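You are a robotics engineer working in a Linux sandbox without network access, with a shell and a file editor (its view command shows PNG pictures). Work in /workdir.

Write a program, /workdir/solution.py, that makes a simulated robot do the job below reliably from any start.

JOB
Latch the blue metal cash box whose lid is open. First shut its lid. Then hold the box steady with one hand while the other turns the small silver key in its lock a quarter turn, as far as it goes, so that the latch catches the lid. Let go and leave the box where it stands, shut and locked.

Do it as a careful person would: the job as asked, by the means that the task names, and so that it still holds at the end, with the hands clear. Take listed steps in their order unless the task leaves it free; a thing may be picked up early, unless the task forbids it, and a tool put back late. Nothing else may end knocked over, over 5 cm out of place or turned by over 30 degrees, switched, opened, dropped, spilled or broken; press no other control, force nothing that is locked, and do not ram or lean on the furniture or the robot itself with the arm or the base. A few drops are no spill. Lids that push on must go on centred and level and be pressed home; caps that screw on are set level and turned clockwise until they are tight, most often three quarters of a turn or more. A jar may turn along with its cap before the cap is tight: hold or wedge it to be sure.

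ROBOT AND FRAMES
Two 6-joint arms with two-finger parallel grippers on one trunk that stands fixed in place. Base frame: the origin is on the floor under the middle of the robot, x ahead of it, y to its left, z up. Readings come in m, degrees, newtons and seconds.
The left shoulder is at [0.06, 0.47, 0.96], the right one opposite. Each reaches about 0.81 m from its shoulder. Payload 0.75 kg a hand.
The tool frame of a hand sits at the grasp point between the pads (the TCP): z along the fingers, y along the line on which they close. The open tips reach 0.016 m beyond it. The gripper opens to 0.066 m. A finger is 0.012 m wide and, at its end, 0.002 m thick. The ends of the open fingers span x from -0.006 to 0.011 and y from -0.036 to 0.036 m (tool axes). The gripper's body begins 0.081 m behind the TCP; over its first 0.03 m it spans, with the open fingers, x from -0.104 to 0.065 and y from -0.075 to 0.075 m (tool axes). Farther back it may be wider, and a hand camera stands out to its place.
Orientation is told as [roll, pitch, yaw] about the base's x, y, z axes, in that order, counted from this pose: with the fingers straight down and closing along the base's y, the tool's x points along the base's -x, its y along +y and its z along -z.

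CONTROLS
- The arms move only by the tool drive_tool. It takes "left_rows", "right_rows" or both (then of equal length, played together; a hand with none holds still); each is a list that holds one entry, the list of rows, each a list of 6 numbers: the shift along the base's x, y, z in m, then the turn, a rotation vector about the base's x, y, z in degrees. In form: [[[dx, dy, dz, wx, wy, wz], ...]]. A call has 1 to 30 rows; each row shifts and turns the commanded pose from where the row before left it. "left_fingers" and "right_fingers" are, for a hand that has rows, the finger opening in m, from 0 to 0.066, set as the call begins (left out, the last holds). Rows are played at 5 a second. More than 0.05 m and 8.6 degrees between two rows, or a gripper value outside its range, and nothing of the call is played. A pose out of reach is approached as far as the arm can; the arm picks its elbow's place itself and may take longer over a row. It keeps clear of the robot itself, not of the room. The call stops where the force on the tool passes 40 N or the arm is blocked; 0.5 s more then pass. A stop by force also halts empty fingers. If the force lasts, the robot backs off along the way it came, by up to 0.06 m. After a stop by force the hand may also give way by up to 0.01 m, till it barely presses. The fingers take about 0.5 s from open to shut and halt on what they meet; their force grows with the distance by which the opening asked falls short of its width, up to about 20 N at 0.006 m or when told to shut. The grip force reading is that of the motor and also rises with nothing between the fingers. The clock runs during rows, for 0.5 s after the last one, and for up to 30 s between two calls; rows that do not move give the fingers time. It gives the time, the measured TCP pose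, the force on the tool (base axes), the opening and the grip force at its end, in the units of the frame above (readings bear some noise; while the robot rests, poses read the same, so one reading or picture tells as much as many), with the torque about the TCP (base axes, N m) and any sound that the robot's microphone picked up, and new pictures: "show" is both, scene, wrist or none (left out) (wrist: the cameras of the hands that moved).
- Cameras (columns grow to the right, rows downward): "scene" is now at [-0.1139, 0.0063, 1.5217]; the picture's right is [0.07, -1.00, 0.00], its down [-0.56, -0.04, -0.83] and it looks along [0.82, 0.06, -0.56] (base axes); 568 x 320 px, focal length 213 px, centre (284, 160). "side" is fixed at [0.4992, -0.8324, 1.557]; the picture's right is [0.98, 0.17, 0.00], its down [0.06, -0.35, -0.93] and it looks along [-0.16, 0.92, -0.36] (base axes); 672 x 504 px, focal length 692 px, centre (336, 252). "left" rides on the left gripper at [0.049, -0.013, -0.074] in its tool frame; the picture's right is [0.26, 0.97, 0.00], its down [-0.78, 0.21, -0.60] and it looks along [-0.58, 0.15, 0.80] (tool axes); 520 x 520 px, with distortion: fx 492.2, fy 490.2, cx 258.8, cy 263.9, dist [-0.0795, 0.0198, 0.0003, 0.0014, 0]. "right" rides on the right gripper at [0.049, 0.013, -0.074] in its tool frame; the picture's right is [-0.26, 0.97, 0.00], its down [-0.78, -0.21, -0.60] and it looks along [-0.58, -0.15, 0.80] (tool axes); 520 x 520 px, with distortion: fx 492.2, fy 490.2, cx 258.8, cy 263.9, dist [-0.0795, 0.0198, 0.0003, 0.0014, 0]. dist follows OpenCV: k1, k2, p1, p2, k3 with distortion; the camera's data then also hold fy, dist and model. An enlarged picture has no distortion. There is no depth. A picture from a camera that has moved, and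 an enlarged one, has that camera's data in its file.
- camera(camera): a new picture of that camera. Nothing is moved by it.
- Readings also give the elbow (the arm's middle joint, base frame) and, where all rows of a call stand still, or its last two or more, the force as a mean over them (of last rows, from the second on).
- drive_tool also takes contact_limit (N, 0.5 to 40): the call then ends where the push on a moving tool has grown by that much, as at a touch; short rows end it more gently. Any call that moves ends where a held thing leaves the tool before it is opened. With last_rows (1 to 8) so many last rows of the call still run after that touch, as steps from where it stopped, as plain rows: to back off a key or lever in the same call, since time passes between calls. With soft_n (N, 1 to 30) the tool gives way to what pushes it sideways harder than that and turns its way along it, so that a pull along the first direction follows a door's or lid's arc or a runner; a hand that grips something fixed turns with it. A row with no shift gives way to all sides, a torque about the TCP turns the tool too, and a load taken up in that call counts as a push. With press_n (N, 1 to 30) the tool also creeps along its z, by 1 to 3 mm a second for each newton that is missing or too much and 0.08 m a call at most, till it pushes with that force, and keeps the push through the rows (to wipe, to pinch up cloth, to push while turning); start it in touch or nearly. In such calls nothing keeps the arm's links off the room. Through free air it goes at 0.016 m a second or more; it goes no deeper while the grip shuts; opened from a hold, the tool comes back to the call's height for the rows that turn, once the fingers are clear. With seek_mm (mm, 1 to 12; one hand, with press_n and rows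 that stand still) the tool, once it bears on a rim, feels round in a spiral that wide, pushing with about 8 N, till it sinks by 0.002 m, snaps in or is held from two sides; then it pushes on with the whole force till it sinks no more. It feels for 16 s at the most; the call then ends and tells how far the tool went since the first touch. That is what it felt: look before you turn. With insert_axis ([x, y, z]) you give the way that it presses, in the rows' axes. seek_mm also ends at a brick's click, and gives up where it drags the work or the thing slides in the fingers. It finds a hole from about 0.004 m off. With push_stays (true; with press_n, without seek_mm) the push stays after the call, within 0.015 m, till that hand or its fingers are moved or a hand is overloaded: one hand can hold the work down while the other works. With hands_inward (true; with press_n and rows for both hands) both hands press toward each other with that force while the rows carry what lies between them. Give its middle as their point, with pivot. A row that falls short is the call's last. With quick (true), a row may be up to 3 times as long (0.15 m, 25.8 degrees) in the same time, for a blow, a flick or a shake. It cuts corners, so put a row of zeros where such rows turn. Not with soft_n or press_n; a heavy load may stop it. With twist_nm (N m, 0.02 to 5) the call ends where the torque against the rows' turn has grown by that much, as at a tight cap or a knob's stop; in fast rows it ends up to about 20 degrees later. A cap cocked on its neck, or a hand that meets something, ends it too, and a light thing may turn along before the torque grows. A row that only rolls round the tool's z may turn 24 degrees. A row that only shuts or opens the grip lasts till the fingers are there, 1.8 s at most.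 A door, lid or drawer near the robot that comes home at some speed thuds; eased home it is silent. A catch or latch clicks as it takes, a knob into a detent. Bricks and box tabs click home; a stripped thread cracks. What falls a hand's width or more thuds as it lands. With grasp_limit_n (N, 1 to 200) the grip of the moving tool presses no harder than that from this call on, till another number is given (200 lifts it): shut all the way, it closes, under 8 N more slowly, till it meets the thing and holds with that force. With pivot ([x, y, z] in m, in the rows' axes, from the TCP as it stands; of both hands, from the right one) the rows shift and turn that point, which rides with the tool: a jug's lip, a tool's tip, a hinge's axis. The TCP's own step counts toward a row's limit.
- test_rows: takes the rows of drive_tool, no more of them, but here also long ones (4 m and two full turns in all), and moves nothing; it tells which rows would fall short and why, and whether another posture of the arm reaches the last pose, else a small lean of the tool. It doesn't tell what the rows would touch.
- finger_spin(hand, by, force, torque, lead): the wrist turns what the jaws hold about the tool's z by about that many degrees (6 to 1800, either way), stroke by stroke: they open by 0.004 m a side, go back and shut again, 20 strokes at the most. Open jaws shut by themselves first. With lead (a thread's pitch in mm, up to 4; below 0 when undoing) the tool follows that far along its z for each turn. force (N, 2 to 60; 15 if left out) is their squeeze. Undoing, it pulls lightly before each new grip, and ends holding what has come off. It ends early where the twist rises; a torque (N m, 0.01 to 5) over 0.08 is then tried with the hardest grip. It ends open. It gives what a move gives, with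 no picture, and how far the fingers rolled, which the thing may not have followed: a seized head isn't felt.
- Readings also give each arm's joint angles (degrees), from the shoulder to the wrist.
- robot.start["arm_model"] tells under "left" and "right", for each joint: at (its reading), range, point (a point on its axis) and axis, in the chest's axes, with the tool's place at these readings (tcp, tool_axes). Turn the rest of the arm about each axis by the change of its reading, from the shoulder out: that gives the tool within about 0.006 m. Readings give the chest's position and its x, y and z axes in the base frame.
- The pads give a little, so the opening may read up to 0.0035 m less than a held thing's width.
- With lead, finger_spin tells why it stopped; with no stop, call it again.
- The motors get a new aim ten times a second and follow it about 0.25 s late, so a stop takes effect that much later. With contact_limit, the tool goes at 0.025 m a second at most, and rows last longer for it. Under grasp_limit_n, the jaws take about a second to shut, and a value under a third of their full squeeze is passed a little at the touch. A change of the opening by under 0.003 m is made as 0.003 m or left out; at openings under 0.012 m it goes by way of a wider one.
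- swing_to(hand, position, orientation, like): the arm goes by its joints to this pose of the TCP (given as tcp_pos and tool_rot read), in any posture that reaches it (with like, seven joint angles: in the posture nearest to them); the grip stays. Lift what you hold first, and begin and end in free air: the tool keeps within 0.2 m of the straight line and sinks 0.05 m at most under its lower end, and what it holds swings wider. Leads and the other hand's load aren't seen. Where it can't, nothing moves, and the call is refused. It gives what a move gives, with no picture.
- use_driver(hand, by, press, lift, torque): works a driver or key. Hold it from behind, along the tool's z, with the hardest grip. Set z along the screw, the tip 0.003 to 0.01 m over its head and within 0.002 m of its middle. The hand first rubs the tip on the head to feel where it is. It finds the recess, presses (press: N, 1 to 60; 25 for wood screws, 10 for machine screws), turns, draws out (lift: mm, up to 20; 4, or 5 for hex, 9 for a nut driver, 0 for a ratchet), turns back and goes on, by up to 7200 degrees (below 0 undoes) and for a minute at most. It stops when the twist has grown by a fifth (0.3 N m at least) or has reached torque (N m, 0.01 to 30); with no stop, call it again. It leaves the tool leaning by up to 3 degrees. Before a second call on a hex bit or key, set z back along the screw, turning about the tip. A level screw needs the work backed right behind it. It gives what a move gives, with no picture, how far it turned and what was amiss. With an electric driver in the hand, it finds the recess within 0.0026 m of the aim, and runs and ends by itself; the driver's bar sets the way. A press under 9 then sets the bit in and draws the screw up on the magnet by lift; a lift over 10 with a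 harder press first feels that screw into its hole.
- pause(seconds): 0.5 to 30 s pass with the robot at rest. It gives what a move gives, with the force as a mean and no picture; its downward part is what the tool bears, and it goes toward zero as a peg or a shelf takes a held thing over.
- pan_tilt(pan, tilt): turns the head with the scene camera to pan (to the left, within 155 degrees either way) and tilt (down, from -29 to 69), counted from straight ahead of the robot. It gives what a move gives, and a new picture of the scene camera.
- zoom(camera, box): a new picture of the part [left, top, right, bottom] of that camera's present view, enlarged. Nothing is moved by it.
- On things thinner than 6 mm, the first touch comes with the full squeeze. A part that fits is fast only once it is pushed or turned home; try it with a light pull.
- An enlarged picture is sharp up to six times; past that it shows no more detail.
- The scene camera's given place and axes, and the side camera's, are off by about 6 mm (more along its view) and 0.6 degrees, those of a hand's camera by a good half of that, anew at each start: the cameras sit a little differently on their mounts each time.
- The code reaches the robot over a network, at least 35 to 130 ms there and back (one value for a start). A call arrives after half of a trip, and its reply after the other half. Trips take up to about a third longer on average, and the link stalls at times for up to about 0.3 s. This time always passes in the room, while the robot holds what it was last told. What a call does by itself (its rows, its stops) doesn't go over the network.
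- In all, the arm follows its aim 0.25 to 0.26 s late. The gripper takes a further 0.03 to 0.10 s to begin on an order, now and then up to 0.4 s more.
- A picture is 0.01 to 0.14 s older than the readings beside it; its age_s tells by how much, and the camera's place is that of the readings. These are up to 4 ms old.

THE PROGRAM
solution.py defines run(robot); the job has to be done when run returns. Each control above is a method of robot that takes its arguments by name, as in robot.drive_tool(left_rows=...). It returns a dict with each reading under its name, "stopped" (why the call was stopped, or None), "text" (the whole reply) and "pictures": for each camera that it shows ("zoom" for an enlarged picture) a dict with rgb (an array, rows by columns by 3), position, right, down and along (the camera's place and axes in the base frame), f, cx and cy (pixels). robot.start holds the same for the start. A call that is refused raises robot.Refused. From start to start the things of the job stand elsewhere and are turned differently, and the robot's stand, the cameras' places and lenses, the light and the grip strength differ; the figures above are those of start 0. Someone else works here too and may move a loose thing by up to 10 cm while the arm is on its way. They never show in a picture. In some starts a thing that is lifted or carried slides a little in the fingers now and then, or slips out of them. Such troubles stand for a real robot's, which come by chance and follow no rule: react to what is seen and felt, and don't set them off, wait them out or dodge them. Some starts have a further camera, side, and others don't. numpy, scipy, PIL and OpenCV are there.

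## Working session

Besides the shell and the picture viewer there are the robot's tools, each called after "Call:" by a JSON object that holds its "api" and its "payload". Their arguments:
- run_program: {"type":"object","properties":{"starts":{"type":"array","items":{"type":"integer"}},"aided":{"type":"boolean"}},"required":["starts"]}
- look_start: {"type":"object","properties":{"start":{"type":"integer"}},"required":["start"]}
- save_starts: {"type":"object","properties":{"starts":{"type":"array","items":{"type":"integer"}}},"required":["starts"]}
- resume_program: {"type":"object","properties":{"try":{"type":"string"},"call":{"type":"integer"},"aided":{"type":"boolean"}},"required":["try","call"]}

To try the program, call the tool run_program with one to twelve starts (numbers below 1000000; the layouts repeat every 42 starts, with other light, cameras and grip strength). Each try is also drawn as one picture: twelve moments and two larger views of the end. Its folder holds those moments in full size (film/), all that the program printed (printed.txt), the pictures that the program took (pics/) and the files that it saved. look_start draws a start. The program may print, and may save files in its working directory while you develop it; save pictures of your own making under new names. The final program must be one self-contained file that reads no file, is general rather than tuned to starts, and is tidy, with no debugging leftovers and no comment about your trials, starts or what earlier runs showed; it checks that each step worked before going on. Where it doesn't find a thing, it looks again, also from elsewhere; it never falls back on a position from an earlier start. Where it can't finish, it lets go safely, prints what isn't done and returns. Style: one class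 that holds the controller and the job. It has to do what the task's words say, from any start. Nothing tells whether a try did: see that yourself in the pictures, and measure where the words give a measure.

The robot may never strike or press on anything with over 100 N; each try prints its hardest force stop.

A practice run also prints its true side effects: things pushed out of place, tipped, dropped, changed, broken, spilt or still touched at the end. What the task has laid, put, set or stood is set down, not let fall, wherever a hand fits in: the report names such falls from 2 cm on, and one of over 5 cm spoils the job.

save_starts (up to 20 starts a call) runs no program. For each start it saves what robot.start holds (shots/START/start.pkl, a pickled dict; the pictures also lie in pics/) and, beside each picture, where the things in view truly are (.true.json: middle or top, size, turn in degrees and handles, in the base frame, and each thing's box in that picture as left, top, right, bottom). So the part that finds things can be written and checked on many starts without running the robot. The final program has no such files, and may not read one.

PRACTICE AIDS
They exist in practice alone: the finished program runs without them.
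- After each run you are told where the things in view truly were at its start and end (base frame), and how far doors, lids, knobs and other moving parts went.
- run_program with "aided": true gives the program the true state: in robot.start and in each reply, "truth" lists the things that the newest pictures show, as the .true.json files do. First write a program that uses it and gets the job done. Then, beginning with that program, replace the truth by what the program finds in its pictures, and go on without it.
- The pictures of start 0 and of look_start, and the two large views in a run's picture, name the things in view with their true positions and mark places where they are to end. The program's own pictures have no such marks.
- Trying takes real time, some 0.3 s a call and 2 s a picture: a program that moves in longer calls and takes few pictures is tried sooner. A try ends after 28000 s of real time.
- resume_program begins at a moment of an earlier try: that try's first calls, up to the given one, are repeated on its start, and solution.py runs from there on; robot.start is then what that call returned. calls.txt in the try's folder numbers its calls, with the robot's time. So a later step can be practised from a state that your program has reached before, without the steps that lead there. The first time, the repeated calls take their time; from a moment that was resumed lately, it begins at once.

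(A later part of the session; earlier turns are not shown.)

Call:
{"api": "run_program", "payload": {"starts": [0,2,15,3], "aided": true}}

```text
start 0: the program ran to its end; ended at 99 s after 75 calls; force stops 0; side effects: none; picture: runs/014_start0/film.png
truly, at the start (base frame, m): cash box lid middle [0.574, 0.106, 1.092], turned to 105.0 degrees (shut 0.0, open 105.0); cash box middle [0.46, 0.107, 0.994], turned -90.0 degrees; cash box key middle [0.376, 0.111, 0.994], turned to 90.0 degrees (shut 0.0, open 90.0)
truly, at the end (base frame, m): cash box lid middle [0.458, 0.104, 1.037], turned to -0.0 degrees (shut 0.0, open 105.0); cash box middle [0.46, 0.106, 0.994], turned -90.0 degrees; cash box key middle [0.376, 0.107, 1.0], turned to 0.0 degrees (shut 0.0, open 90.0)
truly, parts that move: cash box lid turns from 0 (shut) to 105 (open) degrees: 105 at the start, -0 to 105 on the way, -0 at the end; cash box key turns from 0 (shut) to 90 (open) degrees: 90 at the start, -0 to 90 on the way, 0 at the end
0.994, -90.0], 'key': 90.0}
   41 look right 0.73 245 change [  9.4   2.  -16.1  -1.7  -0.4  -0.7] sd [1.2 1.2 2.1] lid -1.5 key -0.0 {'lid': -0.0, 'box': [0.46, 0.106, 0.994, -90.0], 'key': 90.0}
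entry right n 43 t 53.0 inbox [-14.5 -57.1  84.5] ('err', [0.2, -2.0, -11.6, -1.8, 0.8, -0.0]) F [-12.3, -14.5, -5.6] M [-0.38, 0.18, 0.17] w 0.066 q [ 46.  30.  52.  31.  52. -37.]
   44 look left 0.69 314 change [-1.3 -0.8  4.7 -0.2  0.4 -0.1] sd [1.  0.8 0.9] lid -0.5 key -1.1 {'lid': -0.0, 'box': [0.46, 0.106, 0.994, -90.0], 'key': 90.0}
settle(2) right n 47 t 57.7 inbox [-15.3 -54.1  49. ] ('err', [-0.6, 0.9, -2.1, -0.1, 0.1, 0.3]) F [12.3, 12.1, 0.5] M [-0.19, 0.0, 0.09] w 0.0 q [ 46.  28.  62.  36.  43. -45.]
press right n 48 t 59.9 inbox [-17.8 -55.2  35. ]  F [13.7, 14.9, 5.7] M [-0.28, 0.21, 0.26] w 0.0 q [ 46.  28.  66.  40.  39. -50.]
press right n 49 t 62.1 inbox [-19.2 -56.3  34.4]  F [12.2, 10.7, 11.5] M [-0.22, 0.19, 0.31] w 0.0 q [ 46.  27.  69.  44.  36. -53.]
settle(1) left n 50 t 63.8 inbox [-151.9    3.   -17. ] ('err', [-0.4, 1.0, -0.5, -0.2, 0.0, -0.1]) F [-1.8, -1.3, 5.7] M [0.03, -0.19, 0.43] w 0.066 q [ 82.  17. 114.  87. -77.  43.]
   51 look left 0.89 309 change [-1.4 -0.7 -0.  -0.1 -0.2 -0.3] sd [0.7 0.4 0.4] lid -0.1 key -0.9 {'lid': -0.0, 'box': [0.46, 0.106, 0.994, -90.0], 'key': 90.0}
settle(1) left n 53 t 67.0 inbox [-122.8    2.4  -22.1] ('err', [1.0, 0.3, -1.7, -0.0, 0.2, 0.2]) F [-5.5, 13.0, 1.4] M [-0.05, -0.14, 0.42] w 0.03 q [ 77.  19. 113.  85. -74.  42.]
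   54 look left 0.86 313 change [ 0.3 -0.2  0.5 -0.1 -0.5 -0.2] sd [0.5 0.2 0.2] lid 0.1 key -0.8 {'lid': -0.0, 'box': [0.46, 0.106, 0.994, -90.0], 'key': 90.0}
settle(1) left n 55 t 69.3 inbox [-103.4    2.2  -23.6] ('err', [-1.5, 0.3, -0.1, 0.5, 0.1, -0.2]) F [-5.5, 11.6, 2.6] M [-0.04, -0.16, 0.43] w 0.03 q [ 74.  20. 112.  83. -71.  41.]
   turn 78.3 w 0.0034 M [-0.1, -0.14, 0.26] 11.1
   turn 82.2 w 0.0034 M [-0.11, -0.19, 0.23] 7.2
   turn 86.3 w 0.0034 M [-0.08, -0.11, 0.36] 3.2
   turn 89.7 w 0.0032 M [-0.25, 0.14, -0.49] -0.0
   turn 93.3 w 0.004 M [-0.35, -0.13, 0.23] -0.0
   63 look left 0.84 319 change [ 0.5  0.9 -0.5  0.3  2.2  0.2] sd [0.7 0.2 0.3] lid -0.7 key 82.8 {'lid': -0.0, 'box': [0.46, 0.106, 0.994, -90.0], 'key': 0.0}
   65 look left 0.92 275 change [-1.   0.5  0.9  0.1  0.5  0.1] sd [1.2 0.5 0.5] lid -0.8 key 85.2 {'lid': -0.0, 'box': [0.46, 0.106, 0.994, -90.0], 'key': 0.0}
END 75 99.3 {'lid': -0.0, 'box': [0.46, 0.106, 0.994, -90.0], 'key': 0.0}

start 2: the program ran to its end; ended at 102 s after 77 calls; force stops 0; side effects: none; picture: runs/014_start2/film.png
truly, at the start (base frame, m): cash box lid middle [0.657, -0.084, 1.092], turned to 105.0 degrees (shut 0.0, open 105.0); cash box middle [0.578, -0.002, 0.994], turned -135.0 degrees; cash box key middle [0.521, 0.06, 0.994], turned to 90.0 degrees (shut 0.0, open 90.0); pen button middle [0.433, -0.661, 1.088], slid to -0.0 (shut 0.0, open 0.007); pen button middle [0.459, -0.645, 1.088], slid to -0.0 (shut 0.0, open 0.007); pen button middle [0.417, -0.677, 1.088], slid to -0.0 (shut 0.0, open 0.007); pen button middle [0.476, -0.631, 1.088], slid to -0.0 (shut 0.0, open 0.007); pen button middle [0.399, -0.688, 1.088], slid to -0.0 (shut 0.0, open 0.007); pen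 button middle [0.485, -0.623, 1.088], slid to -0.0 (shut 0.0, open 0.007); pen button middle [0.505, -0.604, 1.088], slid to -0.0 (shut 0.0, open 0.007); pocket clip middle [0.48, -0.625, 1.054], turned to -0.0 degrees (shut 0.0, open 7.0); pen button middle [0.387, -0.706, 1.088], slid to -0.0 (shut 0.0, open 0.007); pen button middle [0.496, -0.634, 1.088], slid to -0.0 (shut 0.0, open 0.007); pen button middle [0.452, -0.681, 1.088], slid to -0.0 (shut 0.0, open 0.007); pocket clip middle [0.512, -0.602, 1.055], turned to -0.0 degrees (shut 0.0, open 7.0); gel pen middle [0.435, -0.659, 1.013], turned -47.0 degrees
truly, at the end (base frame, m): cash box lid middle [0.577, -0.001, 1.037], turned to -0.0 degrees (shut 0.0, open 105.0); cash box middle [0.58, -0.002, 0.994], turned -135.0 degrees; cash box key middle [0.522, 0.059, 1.0], turned to 0.0 degrees (shut 0.0, open 90.0); pen button middle [0.433, -0.661, 1.088], slid to -0.0 (shut 0.0, open 0.007); pen button middle [0.476, -0.631, 1.088], slid to -0.0 (shut 0.0, open 0.007); pen button middle [0.417, -0.677, 1.088], slid to -0.0 (shut 0.0, open 0.007); pen button middle [0.485, -0.623, 1.088], slid to -0.0 (shut 0.0, open 0.007); pen button middle [0.399, -0.688, 1.088], slid to -0.0 (shut 0.0, open 0.007); pen button middle [0.505, -0.604, 1.088], slid to -0.0 (shut 0.0, open 0.007); pen button middle [0.387, -0.706, 1.088], slid to -0.0 (shut 0.0, open 0.007); pocket clip middle [0.512, -0.602, 1.055], turned to -0.0 degrees (shut 0.0, open 7.0); pen button middle [0.452, -0.681, 1.088], slid to -0.0 (shut 0.0, open 0.007); pen button middle [0.433, -0.692, 1.088], slid to -0.0 (shut 0.0, open 0.007); gel pen middle [0.435, -0.659, 1.013], turned -47.0 degrees; gel pen middle [0.457, -0.644, 1.013], turned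 36.0 degrees; gel pen middle [0.472, -0.628, 1.014], turned -145.0 degrees
truly, parts that move: cash box lid turns from 0 (shut) to 105 (open) degrees: 105 at the start, -0 to 105 on the way, -0 at the end; cash box key turns from 0 (shut) to 90 (open) degrees: 90 at the start, -0 to 90 on the way, 0 at the end; pen button slides from 0 (shut) to 7 (open) mm: -0 at the start, -0 to -0 on the way, -0 at the end; pocket clip turns from 0 (shut) to 7 (open) degrees: -0 at the start, -0 to -0 on the way, -0 at the end; pocket clip turns from 0 (shut) to 7 (open) degrees: -0 at the start, -0 to -0 on the way, -0 at the end; pocket clip turns from 0 (shut) to 7 (open) degrees: -0 at the start, -0 to -0 on the way, -0 at the end; hang flap turns from 0 (shut) to 150 (open) degrees: -1.8 at the start, -1.8 to -1.8 on the way, -1.8 at the end; pocket clip turns from 0 (shut) to 7 (open) degrees: -0 at the start, -0 to -0 on the way, -0 at the end
nge [ 6.1 -3.9 -8.3 -1.4  0.1 -0.6] sd [1.5 1.6 1.9] lid -1.6 key 0.1 {'lid': -0.0, 'box': [0.579, -0.002, 0.994, -135.0], 'key': 90.0}
entry right n 43 t 53.0 inbox [ -8.4 -57.   82.8] ('err', [-0.7, -2.1, -13.4, -2.8, 0.6, -0.2]) F [-19.0, -13.8, -7.2] M [-0.29, 0.24, 0.16] w 0.066 q [ 37.  29.  56.  25.  48. -34.]
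   44 look left 0.8 312 change [-1.5 -0.1 -0.2 -0.9  0.3 -0.4] sd [0.7 1.  0.7] lid -1.1 key -0.3 {'lid': -0.0, 'box': [0.579, -0.002, 0.994, -135.0], 'key': 90.0}
settle(3) right n 48 t 58.9 inbox [ -7.9 -54.4  50.7] ('err', [1.5, -0.6, -0.4, -0.1, 0.1, -0.2]) F [-3.2, -0.6, -9.2] M [0.24, -0.25, -0.22] w 0.0 q [ 36.  28.  64.  33.  40. -41.]
press right n 49 t 61.2 inbox [ -7.8 -55.1  37.8]  F [18.3, 14.0, 5.3] M [-0.24, 0.28, 0.28] w 0.0 q [ 36.  28.  68.  36.  36. -46.]
press right n 50 t 63.5 inbox [ -7.7 -56.   37.2]  F [15.5, 10.9, 12.6] M [-0.12, 0.21, 0.31] w 0.0 q [ 36.  27.  71.  40.  33. -50.]
settle(2) left n 52 t 66.2 inbox [-151.1    1.7  -16.4] ('err', [0.0, -0.5, 0.1, 0.2, -0.1, -0.2]) F [-8.4, 7.2, 1.9] M [0.14, 0.22, 0.09] w 0.066 q [ 42.  14. 116.  -5. -32.  92.]
   53 look left 0.88 320 change [ 2.3 -2.5 -0.4  0.5 -0.1  0.6] sd [0.6 0.6 0.3] lid 0.3 key -0.2 {'lid': -0.0, 'box': [0.579, -0.002, 0.994, -135.0], 'key': 90.0}
settle(2) left n 56 t 70.8 inbox [-124.1    1.5  -22. ] ('err', [-0.6, -0.1, -1.6, 0.3, 0.3, -0.1]) F [-11.8, 7.9, 1.5] M [0.0, 0.1, 0.09] w 0.0299 q [ 41.  18. 111.  -6. -31.  94.]
   57 look left 0.86 316 change [ 0.9 -1.7  0.7 -0.1  0.1  0.1] sd [0.5 0.3 0.2] lid 0.3 key -0.2 {'lid': -0.0, 'box': [0.579, -0.002, 0.994, -135.0], 'key': 90.0}
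settle(1) left n 58 t 73.2 inbox [-101.4    3.3  -22.9] ('err', [1.3, 0.5, 0.5, -0.1, 0.1, 0.0]) F [-12.7, 10.2, 1.3] M [-0.34, -0.27, 0.01] w 0.0299 q [ 41.  22. 106.  -7. -30.  95.]
   turn 79.4 w 0.0033 M [-0.51, -0.3, 0.0] 10.4
   turn 83.7 w 0.0033 M [-0.09, 0.01, -0.06] 6.2
   turn 87.7 w 0.0033 M [0.01, 0.2, 0.06] 2.1
   turn 90.6 w 0.0031 M [-0.51, -0.06, -0.11] -0.0
   turn 93.6 w 0.0035 M [-0.86, 0.05, 0.0] -0.0
   turn 97.6 w 0.0044 M [-0.74, 0.24, 0.05] -0.0
   67 look left 0.9 356 change [-0.   0.4 -0.4  2.5  2.   0.5] sd [0.5 0.5 0.2] lid -0.7 key 90.2 {'lid': -0.0, 'box': [0.58, -0.002, 0.994, -135.0], 'key': 0.0}
   69 look left 0.97 298 change [-1.3  1.5  1.8  1.2  1.1  0.1] sd [0.9 0.9 0.4] lid -1.0 key 88.3 {'lid': -0.0, 'box': [0.58, -0.002, 0.994, -135.0], 'key': 0.0}
END 76 101.4 {'lid': -0.0, 'box': [0.58, -0.002, 0.994, -135.0], 'key': 0.0}

start 15: the program ran to its end; ended at 106 s after 87 calls; force stops 0; side effects: none; picture: runs/014_start15/film.png
truly, at the start (base frame, m): cash box lid middle [0.671, -0.151, 1.092], turned to 105.0 degrees (shut 0.0, open 105.0); cash box middle [0.557, -0.15, 0.994], turned -90.0 degrees; cash box key middle [0.473, -0.146, 0.994], turned to 90.0 degrees (shut 0.0, open 90.0); sponge middle [0.35, 0.63, 0.936]; stock card middle [0.59, 0.48, 0.92], turned -90.0 degrees; rubber stamp middle [0.59, 0.61, 0.959], turned -90.0 degrees; unsealed ruler middle [0.39, 0.765, 0.921], turned -93.0 degrees; pen test card middle [0.59, 0.31, 0.92], turned -87.0 degrees
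truly, at the end (base frame, m): cash box lid middle [0.555, -0.148, 1.037], turned to -0.0 degrees (shut 0.0, open 105.0); cash box middle [0.557, -0.147, 0.994], turned -90.0 degrees; cash box key middle [0.473, -0.145, 1.0], turned to 0.0 degrees (shut 0.0, open 90.0); sponge middle [0.35, 0.63, 0.936]; stock card middle [0.59, 0.48, 0.92], turned -90.0 degrees; rubber stamp middle [0.59, 0.61, 0.959], turned -90.0 degrees; unsealed ruler middle [0.39, 0.765, 0.921], turned -93.0 degrees; pen test card middle [0.59, 0.31, 0.92], turned -87.0 degrees
truly, parts that move: cash box lid turns from 0 (shut) to 105 (open) degrees: 105 at the start, -0 to 105 on the way, -0 at the end; cash box key turns from 0 (shut) to 90 (open) degrees: 90 at the start, -0 to 90 on the way, 0 at the end; hang flap turns from 0 (shut) to 150 (open) degrees: -1.8 at the start, -1.8 to -1.8 on the way, -1.8 at the end; hang flap turns from 0 (shut) to 150 (open) degrees: -1.8 at the start, -1.8 to -1.8 on the way, -1.8 at the end; hang flap turns from 0 (shut) to 150 (open) degrees: 1.5 at the start, 1.5 to 1.5 on the way, 1.5 at the end
, 'box': [0.556, -0.148, 0.994, -90.0], 'key': 90.0}
entry left n 50 t 56.4 inbox [-44.   88.6  76.4] ('err', [2.1, 1.4, -10.6, -0.1, 0.3, -0.3]) F [-19.7, 17.4, -7.2] M [-0.22, -0.11, 0.15] w 0.0661 q [ 42.  41.  43.  43.  45. 131.]
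   51 look right 0.83 263 change [-1.4  2.1  1.6  0.3 -0.4 -0.5] sd [1.2 0.6 0.6] lid -0.1 key 0.4 {'lid': -0.0, 'box': [0.556, -0.148, 0.994, -90.0], 'key': 90.0}
settle(4) left n 56 t 62.7 inbox [-47.5  88.   43.8] ('err', [-1.5, 0.7, 1.8, 0.0, -0.2, -0.2]) F [21.3, -18.1, 1.3] M [0.22, 0.12, -0.25] w 0.0 q [ 43.  40.  52.  48.  39. 123.]
press left n 57 t 64.8 inbox [-49.1  89.2  33.3]  F [17.2, -15.7, 4.4] M [0.11, 0.12, -0.26] w 0.0 q [ 43.  39.  56.  54.  36. 117.]
press left n 58 t 67.2 inbox [-49.5  90.   32.6]  F [9.6, -6.5, 8.8] M [-0.1, 0.22, -0.26] w 0.0 q [ 43.  38.  59.  58.  34. 112.]
settle(1) right n 59 t 68.8 inbox [-152.6    4.6  -16.6] ('err', [-1.2, 2.6, -0.2, 0.1, -0.1, 0.1]) F [-2.8, -3.2, 3.3] M [-0.02, -0.33, -0.18] w 0.0661 q [  64.   16.  117.   78.  -62. -136.]
   60 look right 0.92 308 change [ 1.1  0.3 -1.3  0.   0.   0.1] sd [0.7 0.4 0.4] lid -0.1 key 0.3 {'lid': -0.0, 'box': [0.556, -0.148, 0.994, -90.0], 'key': 90.0}
settle(1) right n 62 t 72.0 inbox [-123.     2.3  -22.2] ('err', [0.7, 0.3, -1.8, -0.3, 0.0, 0.1]) F [-7.3, -10.5, 2.9] M [0.11, 0.32, 0.1] w 0.0301 q [  60.   18.  114.   75.  -59. -137.]
   63 look right 0.87 264 change [ 0.7 -0.3  0.9 -0.   0.1 -0. ] sd [0.6 0.3 0.2] lid -0.1 key 0.3 {'lid': -0.0, 'box': [0.556, -0.148, 0.994, -90.0], 'key': 90.0}
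settle(1) right n 64 t 74.1 inbox [-102.     1.3  -25.4] ('err', [-0.0, -0.7, -2.0, -0.6, 0.2, -0.1]) F [-9.4, -9.3, 1.9] M [0.07, -0.14, -0.32] w 0.0301 q [  57.   20.  112.   74.  -57. -137.]
   turn 76.1 w 0.0032 M [-0.14, -0.16, 0.06] 14.4
   turn 79.8 w 0.0032 M [-0.13, -0.46, -0.39] 10.6
   turn 83.8 w 0.0032 M [-0.11, -0.33, -0.07] 6.7
   turn 88.2 w 0.0032 M [-0.17, -0.51, -0.27] 2.3
   turn 91.1 w 0.0032 M [-0.45, -0.17, -0.05] -0.0
   turn 94.8 w 0.0038 M [-0.49, 0.22, 0.03] -0.0
   turn 98.3 w 0.0046 M [-0.63, -0.4, -0.21] -0.0
   74 look right 0.85 303 change [-2.9  0.3 -0.7 -0.2  2.1  1. ] sd [0.9 0.3 0.3] lid -0.4 key 90.3 {'lid': -0.0, 'box': [0.557, -0.147, 0.994, -90.0], 'key': 0.0}
   76 look right 0.9 254 change [ 0.9 -0.8  2.1 -0.   0.4  0.3] sd [1.2 0.5 0.4] lid -0.8 key 87.7 {'lid': -0.0, 'box': [0.557, -0.147, 0.994, -90.0], 'key': 0.0}
END 87 106.0 {'lid': -0.0, 'box': [0.557, -0.147, 0.994, -90.0], 'key': 0.0}

start 3: the program ran to its end; ended at 98 s after 75 calls; force stops 0; side effects: none; picture: runs/014_start3/film.png
truly, at the start (base frame, m): cash box lid middle [0.524, 0.133, 1.092], turned to 105.0 degrees (shut 0.0, open 105.0); cash box middle [0.41, 0.134, 0.994], turned -90.0 degrees; cash box key middle [0.326, 0.138, 0.994], turned to 90.0 degrees (shut 0.0, open 90.0); paper ream middle [0.43, 0.134, 0.944], turned 0.0 degrees; pen test card middle [0.59, 0.71, 0.92], turned -87.0 degrees
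truly, at the end (base frame, m): cash box lid middle [0.408, 0.13, 1.037], turned to -0.0 degrees (shut 0.0, open 105.0); cash box middle [0.41, 0.132, 0.994], turned -90.0 degrees; cash box key middle [0.326, 0.134, 1.0], turned to 0.0 degrees (shut 0.0, open 90.0); paper ream middle [0.43, 0.134, 0.944], turned 0.0 degrees; pen test card middle [0.59, 0.71, 0.92], turned -87.0 degrees
truly, parts that move: cash box lid turns from 0 (shut) to 105 (open) degrees: 105 at the start, -0 to 105 on the way, -0 at the end; cash box key turns from 0 (shut) to 90 (open) degrees: 90 at the start, -0 to 90 on the way, 0 at the end; pen button slides from 0 (shut) to 7 (open) mm: -0 at the start, -0 to -0 on the way, -0 at the end
230 change [  6.8  14.9 -10.2  -2.6  -2.8   0.4] sd [1.4 1.1 2.4] lid -0.6 key -0.1 {'lid': -0.0, 'box': [0.41, 0.132, 0.994, -90.0], 'key': 90.0}
entry right n 41 t 50.1 inbox [-13.8 -56.2  91. ] ('err', [0.8, -1.1, -5.2, -1.6, -0.3, 0.2]) F [2.5, -0.7, 5.0] M [-0.15, 0.23, 0.19] w 0.066 q [ 52.  26.  58.  28.  47. -32.]
   42 look left 0.7 308 change [ 0.5 -0.1  1.2 -0.5 -0.  -0.2] sd [1.1 0.8 0.8] lid -0.1 key -2.0 {'lid': -0.0, 'box': [0.41, 0.132, 0.994, -90.0], 'key': 90.0}
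settle(3) right n 46 t 55.5 inbox [-15.  -55.1  50. ] ('err', [-0.3, -0.0, -1.2, -0.1, 0.3, -0.1]) F [1.1, 3.2, -7.2] M [0.26, -0.11, -0.19] w 0.0 q [ 52.  26.  68.  35.  38. -39.]
press right n 47 t 57.7 inbox [-16.4 -55.5  40.5]  F [12.9, 16.1, 5.3] M [-0.21, 0.05, 0.18] w 0.0 q [ 52.  25.  71.  40.  34. -44.]
press right n 48 t 60.0 inbox [-17.8 -56.9  40. ]  F [8.4, 10.3, 10.2] M [-0.13, 0.02, 0.18] w 0.0 q [ 52.  24.  74.  43.  32. -48.]
settle(1) left n 49 t 61.6 inbox [-151.4    1.2  -15.7] ('err', [0.1, -0.8, 0.9, -0.3, -0.2, 0.1]) F [-1.3, -1.5, 5.2] M [0.05, 0.15, 0.07] w 0.066 q [ 92.  14. 121.  91. -89.  47.]
   50 look left 0.87 297 change [-0.1  0.4 -1.4 -0.1 -0.2 -0.2] sd [0.8 0.4 0.5] lid -0.1 key -2.0 {'lid': -0.0, 'box': [0.41, 0.132, 0.994, -90.0], 'key': 90.0}
settle(1) left n 52 t 64.8 inbox [-123.7    2.   -20.6] ('err', [0.1, -0.0, -0.1, -0.2, -0.1, -0.1]) F [-2.4, 10.9, 2.2] M [-0.03, -0.12, 0.38] w 0.0301 q [ 88.  14. 121.  88. -85.  47.]
   53 look left 0.87 301 change [ 0.2 -0.1 -0.5 -0.1 -0.6 -0.1] sd [0.6 0.3 0.2] lid -0.0 key -1.9 {'lid': -0.0, 'box': [0.41, 0.132, 0.994, -90.0], 'key': 90.0}
settle(1) left n 54 t 67.1 inbox [-101.9    2.9  -23.2] ('err', [0.1, 0.9, 0.3, -0.5, 0.1, 0.3]) F [-2.9, 12.0, 2.2] M [-0.04, -0.15, 0.37] w 0.0301 q [ 84.  15. 121.  86. -83.  46.]
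   turn 76.6 w 0.0034 M [-0.1, -0.37, 0.13] 12.7
   turn 80.8 w 0.0034 M [-0.07, -0.35, 0.13] 8.6
   turn 84.8 w 0.0034 M [-0.12, -0.33, 0.25] 4.6
   turn 88.9 w 0.0034 M [-0.07, -0.35, 0.16] 0.6
   turn 91.8 w 0.0037 M [-0.35, -0.42, 0.15] -0.0
   turn 95.8 w 0.0047 M [-0.43, -0.43, 0.17] -0.0
   63 look left 0.83 330 change [-3.1  0.6 -0.9  0.2  3.7  0.2] sd [1.1 0.2 0.4] lid -0.8 key 87.1 {'lid': -0.0, 'box': [0.41, 0.132, 0.994, -90.0], 'key': 0.0}
   65 look left 0.93 288 change [ 3.2  0.9  2.8  0.  -0.6 -0. ] sd [1.3 0.4 0.4] lid -1.0 key 87.2 {'lid': -0.0, 'box': [0.41, 0.132, 0.994, -90.0], 'key': 0.0}
END 75 98.5 {'lid': -0.0, 'box': [0.41, 0.132, 0.994, -90.0], 'key': 0.0}
```

View /workdir/runs/014_start15/film.png

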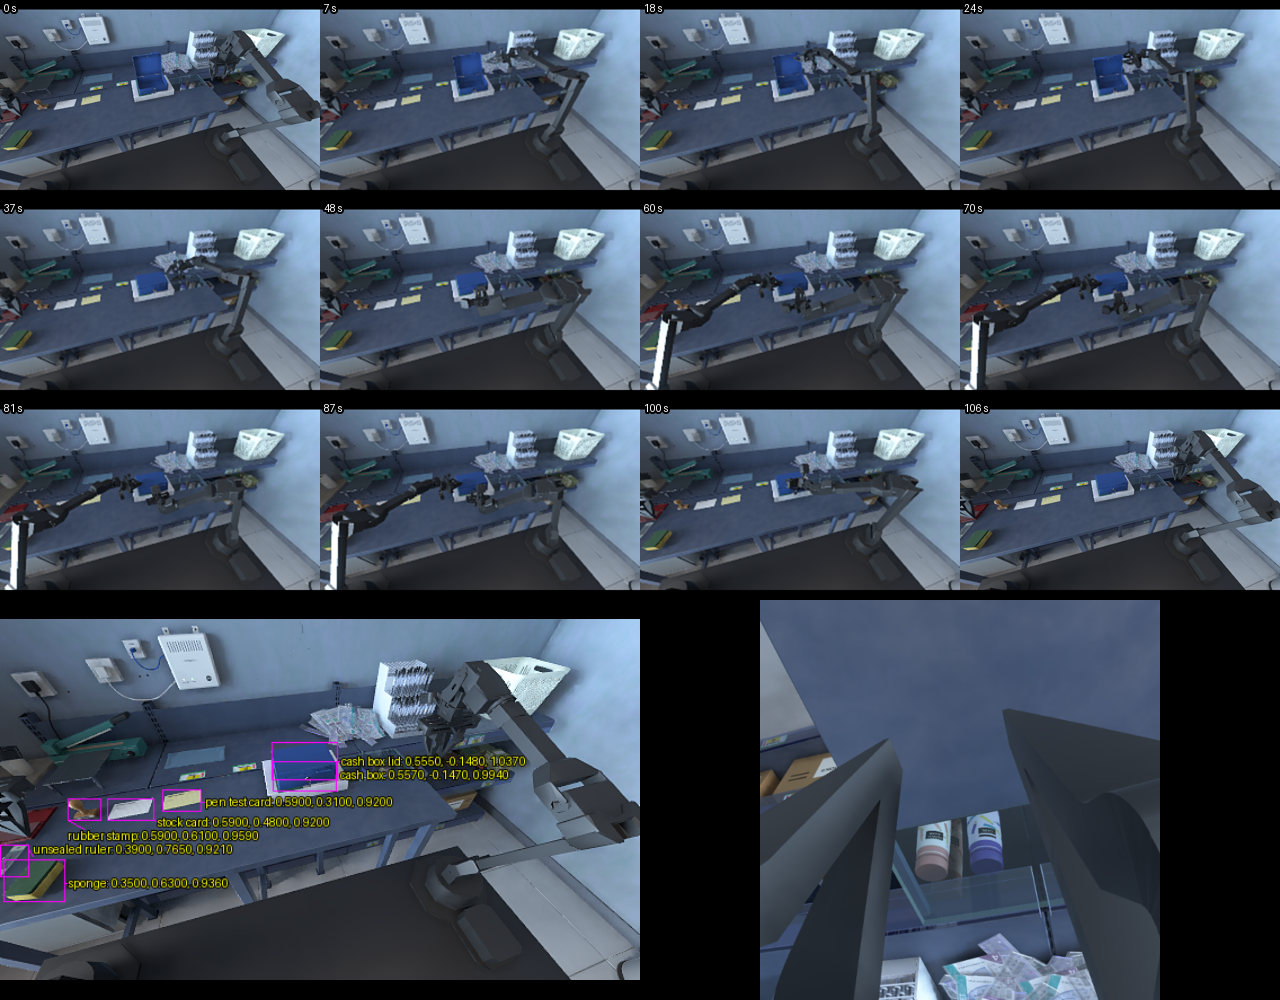

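```bash
cd /workdir/runs; for s in 15 2; do echo == $s; sed -E "s/ F \[.*M \[[^]]*\]//; s/'box': //" 014_start$s/printed.txt | cut -c1-200 | head -32; done
```

```text
== 15
   2 place 0.92 267 [ 0.5624 -0.1461  1.011 ] yaw 0.7 lid 104.7 {'lid': 105.0, [0.557, -0.15, 0.994, -90.0], 'key': 90.0}
PLAN right (-1, -45, 12) 18 [  4.  22.  70.  65.  46. 109.] [ 8. 18. 88. 62. 69.  1.]
   7 place 0.9 263 [ 0.562  -0.1459  1.0114] yaw 0.6 lid 104.7 {'lid': 105.0, [0.557, -0.15, 0.994, -90.0], 'key': 90.0}
   8 look right 0.85 311 change [ 4.6  1.3 -6.3 -0.3 -1.5 -1.5] sd [1.9 0.8 0.9] lid 105.8 key 0.0 {'lid': 105.0, [0.557, -0.15, 0.994, -90.0], 'key': 90.0}
entry right n 9 t 7.9 inbox [  87.2 -151.3  121.8] ('err', [-1.8, 1.4, -10.7, 0.1, 1.1, -0.3]) w 0.0661 q [  4.  22.  70.  64.  48. 111.]
settle(1) right n 10 t 9.7 inbox [ 124.2 -117.   122.5] ('err', [0.5, 0.7, -0.6, -0.1, 0.1, 0.0]) w 0.0661 q [  7.  32.  53.  57.  49. 121.]
   11 look right 0.93 163 change [ 4.8  2.  -3.5  0.3  0.3  0.3] sd [1.4 0.9 0.8] lid 105.3 key -0.0 {'lid': 105.0, [0.557, -0.15, 0.994, -90.0], 'key': 90.0}
settle(3) right n 14 t 12.9 inbox [ 122.8 -117.6  124. ] ('err', [-0.9, 0.1, 0.9, -0.3, -0.2, 0.3]) w 0.0661 q [  7.  30.  56.  58.  49. 120.]
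   15 look right 0.9 160 change [ 0.3  0.1  0.2 -0.   0.1  0.2] sd [1.3 1.  0.8] lid 105.3 key -0.0 {'lid': 105.0, [0.557, -0.15, 0.994, -90.0], 'key': 90.0}
settle(6) right n 21 t 19.9 inbox [123.5 -76.8 121.5] ('err', [0.9, -0.1, -2.1, 0.0, 0.2, -0.1]) w 0.0661 q [ 12.  31.  54.  55.  44. 124.]
arc right n 23 t 24.4 inbox [  62.9 -102.   124.3] ('err', [-0.1, 0.5, -4.6, -0.4, -0.2, -0.1]) w 0.042 q [ 3. 38. 48. 79. 81. 79.]
arc right n 24 t 27.9 inbox [   5.7 -100.7   89. ] ('err', [3.7, -1.5, -14.3, -0.3, 1.7, 0.1]) w 0.0423 q [ 3. 34. 55. 71. 92. 50.]
   25 look right 0.81 161 change [-3.  -0.7  2.4 -0.5  0.2 -0.3] sd [1.3 0.9 0.9] lid 40.4 key 0.0 {'lid': 39.6, [0.556, -0.149, 0.994, -90.0], 'key': 90.0}
arc right n 26 t 30.7 inbox [-21.3 -91.   61. ] ('err', [3.4, -1.0, -14.7, -0.7, 1.3, 0.2]) w 0.0605 q [ 6. 28. 65. 61. 87. 28.]
   27 look right 0.96 184 change [ 0.5 -0.6 -1.5  0.1 -0.1  0.2] sd [0.9 0.7 1.4] lid 17.4 key -0.0 {'lid': 17.4, [0.557, -0.148, 0.994, -89.0], 'key': 90.0}
arc right n 28 t 32.6 inbox [-38.3 -89.   50.5] ('err', [-0.2, -0.7, -1.2, -0.6, -0.4, 0.1]) w 0.0605 q [ 8. 20. 78. 59. 77. 14.]
   29 look right 0.95 191 change [-0.9 -1.4  0.9 -0.3 -0.2  0.2] sd [1.5 0.7 1.4] lid 10.8 key -0.0 {'lid': 10.6, [0.556, -0.148, 0.994, -90.0], 'key': 90.0}
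settle(1) right n 30 t 34.1 inbox [-42.5 -89.8  41.1] ('err', [-0.3, -1.5, -0.4, -0.2, 0.1, -0.3]) w 0.0605 q [ 8. 18. 84. 61. 73.  7.]
   call 31 drive_tool t 36.9 stopped: None {'heard': 'thud'}
   33 look right 0.91 183 change [-0.9 -2.8 -1.4 -0.1 -0.3 -0.3] sd [1.8 1.  1.3] lid -3.0 key -0.0 {'lid': -0.0, [0.556, -0.148, 0.994, -90.0], 'key': 90.0}
PLAN right None 8 [  68.    9.  117.   83.  -66. -144.] [ 58.  19. 112.  73. -59. -26.]
   41 place 0.94 126 [ 0.5476 -0.1405  1.0189] yaw 1.1 lid -0.3 {'lid': -0.0, [0.556, -0.148, 0.994, -90.0], 'key': 90.0}
   42 look right 0.76 331 change [-6.7 -4.1  1.4  0.1  0.2 -0.2] sd [1.  0.9 1. ] lid -0.3 key -0.0 {'lid': -0.0, [0.556, -0.148, 0.994, -90.0], 'key': 90.0}
entry right n 43 t 49.9 inbox [-172.6    1.9   24.2] ('err', [-1.3, -0.1, -2.1, -0.5, -0.4, -0.4]) w 0.0661 q [  67.   10.  116.   83.  -65. -145.]
PLAN left (1, (-0.042, 0.072), 75, 25, 180) 26 [ 41.  41.  42.  44.  45. 130.] [ 41.  41.  54.  54.  37. 117.]
   48 place 0.96 126 [ 0.5504 -0.141   1.0176] yaw 1.0 lid -0.2 {'lid': -0.0, [0.556, -0.148, 0.994, -90.0], 'key': 90.0}
   49 look left 0.87 246 change [11.6  9.8 -0.5 -1.4 -0.2  0.3] sd [1.4 1.  1.6] lid -0.4 key -0.0 {'lid': -0.0, [0.556, -0.148, 0.994, -90.0], 'key': 90.0}
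entry left n 50 t 56.4 inbox [-44.   88.6  76.4] ('err', [2.1, 1.4, -10.6, -0.1, 0.3, -0.3]) w 0.0661 q [ 42.  41.  43.  43.  45. 131.]
   51 look right 0.83 263 change [-1.4  2.1  1.6  0.3 -0.4 -0.5] sd [1.2 0.6 0.6] lid -0.1 key 0.4 {'lid': -0.0, [0.556, -0.148, 0.994, -90.0], 'key': 90.0}
settle(4) left n 56 t 62.7 inbox [-47.5  88.   43.8] ('err', [-1.5, 0.7, 1.8, 0.0, -0.2, -0.2]) w 0.0 q [ 43.  40.  52.  48.  39. 123.]
press left n 57 t 64.8 inbox [-49.1  89.2  33.3]  w 0.0 q [ 43.  39.  56.  54.  36. 117.]
press left n 58 t 67.2 inbox [-49.5  90.   32.6]  w 0.0 q [ 43.  38.  59.  58.  34. 112.]
== 2
   2 place 0.89 271 [ 0.5834 -0.0225  1.0054] yaw -46.1 lid 104.7 {'lid': 105.0, [0.578, -0.002, 0.994, -135.0], 'key': 90.0}
PLAN right (-1, 15, -15) 15 [ 11.  18. 107. 134.  68.  49.] [37. 18. 91. 63. 25. 23.]
   REFUSED swing_to it found no way there; nothing moved {'hand': 'right', 'position': [0.5366157690004333, -0.25748764407971736, 1.0840315257185744], 'like': [5.425102553056145, 18.186343410045655, 0
   8 place 0.9 270 [ 0.5831 -0.0225  1.0058] yaw -46.2 lid 104.7 {'lid': 105.0, [0.578, -0.002, 0.994, -135.0], 'key': 90.0}
   9 look right 0.92 220 change [  2.3 -30.9  -9.6   1.1   0.9  -2.1] sd [1.2 1.8 3. ] lid 105.4 key 0.0 {'lid': 105.0, [0.578, -0.002, 0.994, -135.0], 'key': 90.0}
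entry right n 10 t 10.6 inbox [ 137.8 -171.9  101.7] ('err', [-1.4, -1.0, -9.0, -0.4, 0.9, 0.1]) w 0.066 q [ 14.  18. 105. 134.  65.  49.]
settle(1) right n 11 t 12.2 inbox [ 129.8 -134.7  111.7] ('err', [0.0, 0.7, -0.7, 0.0, 0.3, -0.0]) w 0.066 q [ 18.  22.  97. 136.  60.  50.]
   12 look right 0.8 305 change [ 1.1 -1.7  0.9  0.2 -0.   0.1] sd [0.8 1.3 0.4] lid 105.9 key -0.0 {'lid': 105.0, [0.578, -0.002, 0.994, -135.0], 'key': 90.0}
settle(1) right n 13 t 14.6 inbox [121.3 -94.  113.8] ('err', [0.5, -0.4, -1.1, -0.0, 0.1, -0.1]) w 0.066 q [ 21.  28.  88. 138.  55.  50.]
arc right n 15 t 19.4 inbox [ 67.  -93.8 110.2] ('err', [4.1, 0.7, -12.5, -0.4, 1.1, -0.1]) w 0.042 q [ 25.  24.  89. 124.  50.  31.]
arc right n 16 t 23.1 inbox [  1.9 -94.6  93.8] ('err', [-1.6, 0.9, -6.1, -0.9, 0.4, 0.4]) w 0.0422 q [30. 21. 86. 97. 42. 26.]
   17 look right 0.74 211 change [-1.3  5.1  1.9 -0.6 -0.2  0.2] sd [0.6 0.8 0.5] lid 39.9 key 0.0 {'lid': 40.1, [0.578, -0.002, 0.994, -135.0], 'key': 90.0}
arc right n 18 t 26.0 inbox [-25.8 -87.8  74.7] ('err', [-0.9, 0.1, -0.5, -0.1, 0.2, 0.2]) w 0.0605 q [34. 20. 82. 73. 37. 31.]
   19 look right 0.81 221 change [ 1.3  3.3 -0.4  0.1 -0.6  0.1] sd [0.8 1.  1. ] lid 23.1 key 0.0 {'lid': 23.0, [0.578, -0.002, 0.994, -135.0], 'key': 90.0}
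arc right n 20 t 28.1 inbox [-38.6 -86.1  52.6] ('err', [0.4, 0.1, 0.7, -0.1, 0.3, 0.1]) w 0.0605 q [37. 20. 83. 59. 31. 34.]
   21 look right 0.72 232 change [-0.2  0.8 -1.2 -0.1  0.1 -0.1] sd [0.8 0.8 1.3] lid 11.5 key 0.0 {'lid': 11.1, [0.579, -0.001, 0.994, -135.0], 'key': 90.0}
settle(1) right n 22 t 29.8 inbox [-43.7 -86.9  39.5] ('err', [-0.9, 0.2, -2.1, -0.4, -0.6, 0.1]) w 0.0605 q [39. 20. 84. 55. 27. 33.]
   call 23 drive_tool t 32.8 stopped: None {'heard': 'thud'}
   25 look right 0.54 270 change [-1.5 -1.7 -2.2 -0.4 -0.2 -0.2] sd [0.7 1.5 0.9] lid -0.7 key 0.0 {'lid': -0.0, [0.579, -0.002, 0.994, -135.0], 'key': 90.0}
   27 place 0.85 143 [ 0.5892 -0.0213  1.001 ] yaw -44.9 lid 0.5 {'lid': -0.0, [0.579, -0.002, 0.994, -135.0], 'key': 90.0}
PLAN left None 7 [ 40.  12. 117.  -9. -31.  97.] [ 42.  28. 102.  -6. -32. -15.]
   32 place 0.87 135 [ 0.5883 -0.0214  1.0017] yaw -45.0 lid 0.3 {'lid': -0.0, [0.579, -0.002, 0.994, -135.0], 'key': 90.0}
   33 look left 0.88 353 change [ 14.1  -7.2 -26.   -0.3   0.2  -0.3] sd [0.8 1.1 0.7] lid 0.6 key 0.1 {'lid': -0.0, [0.579, -0.002, 0.994, -135.0], 'key': 90.0}
entry left n 34 t 44.8 inbox [-170.8    3.     2.2] ('err', [1.0, 0.4, -24.1, 0.9, 1.7, -0.5]) w 0.066 q [ 41.   8. 119.  -9. -28.  98.]
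PLAN right (-1, (-0.012, 0.045), 105, 35, 0) 7 [ 36.  29.  55.  26.  47. -35.] [ 36.  29.  66.  33.  37. -44.]
   38 place 0.91 141 [ 0.588  -0.0214  1.0019] yaw -45.1 lid 0.3 {'lid': -0.0, [0.579, -0.002, 0.994, -135.0], 'key': 90.0}
   39 look right 0.55 230 change [ 8.6 -3.  -7.4 -1.8  0.1 -0.5] sd [0.8 0.7 0.9] lid -0.1 key 0.1 {'lid': -0.0, [0.579, -0.002, 0.994, -135.0], 'key': 90.0}
   41 place 0.9 161 [ 0.5873 -0.0216  1.0023] yaw -45.1 lid 0.3 {'lid': -0.0, [0.579, -0.002, 0.994, -135.0], 'key': 90.0}
   42 look right 0.69 234 change [ 6.1 -3.9 -8.3 -1.4  0.1 -0.6] sd [1.5 1.6 1.9] lid -1.6 key 0.1 {'lid': -0.0, [0.579, -0.002, 0.994, -135.0], 'key': 90.0}
entry right n 43 t 53.0 inbox [ -8.4 -57.   82.8] ('err', [-0.7, -2.1, -13.4, -2.8, 0.6, -0.2]) w 0.066 q [ 37.  29.  56.  25.  48. -34.]
   44 look left 0.8 312 change [-1.5 -0.1 -0.2 -0.9  0.3 -0.4] sd [0.7 1.  0.7] lid -1.1 key -0.3 {'lid': -0.0, [0.579, -0.002, 0.994, -135.0], 'key': 90.0}
settle(3) right n 48 t 58.9 inbox [ -7.9 -54.4  50.7] ('err', [1.5, -0.6, -0.4, -0.1, 0.1, -0.2]) w 0.0 q [ 36.  28.  64.  33.  40. -41.]
```

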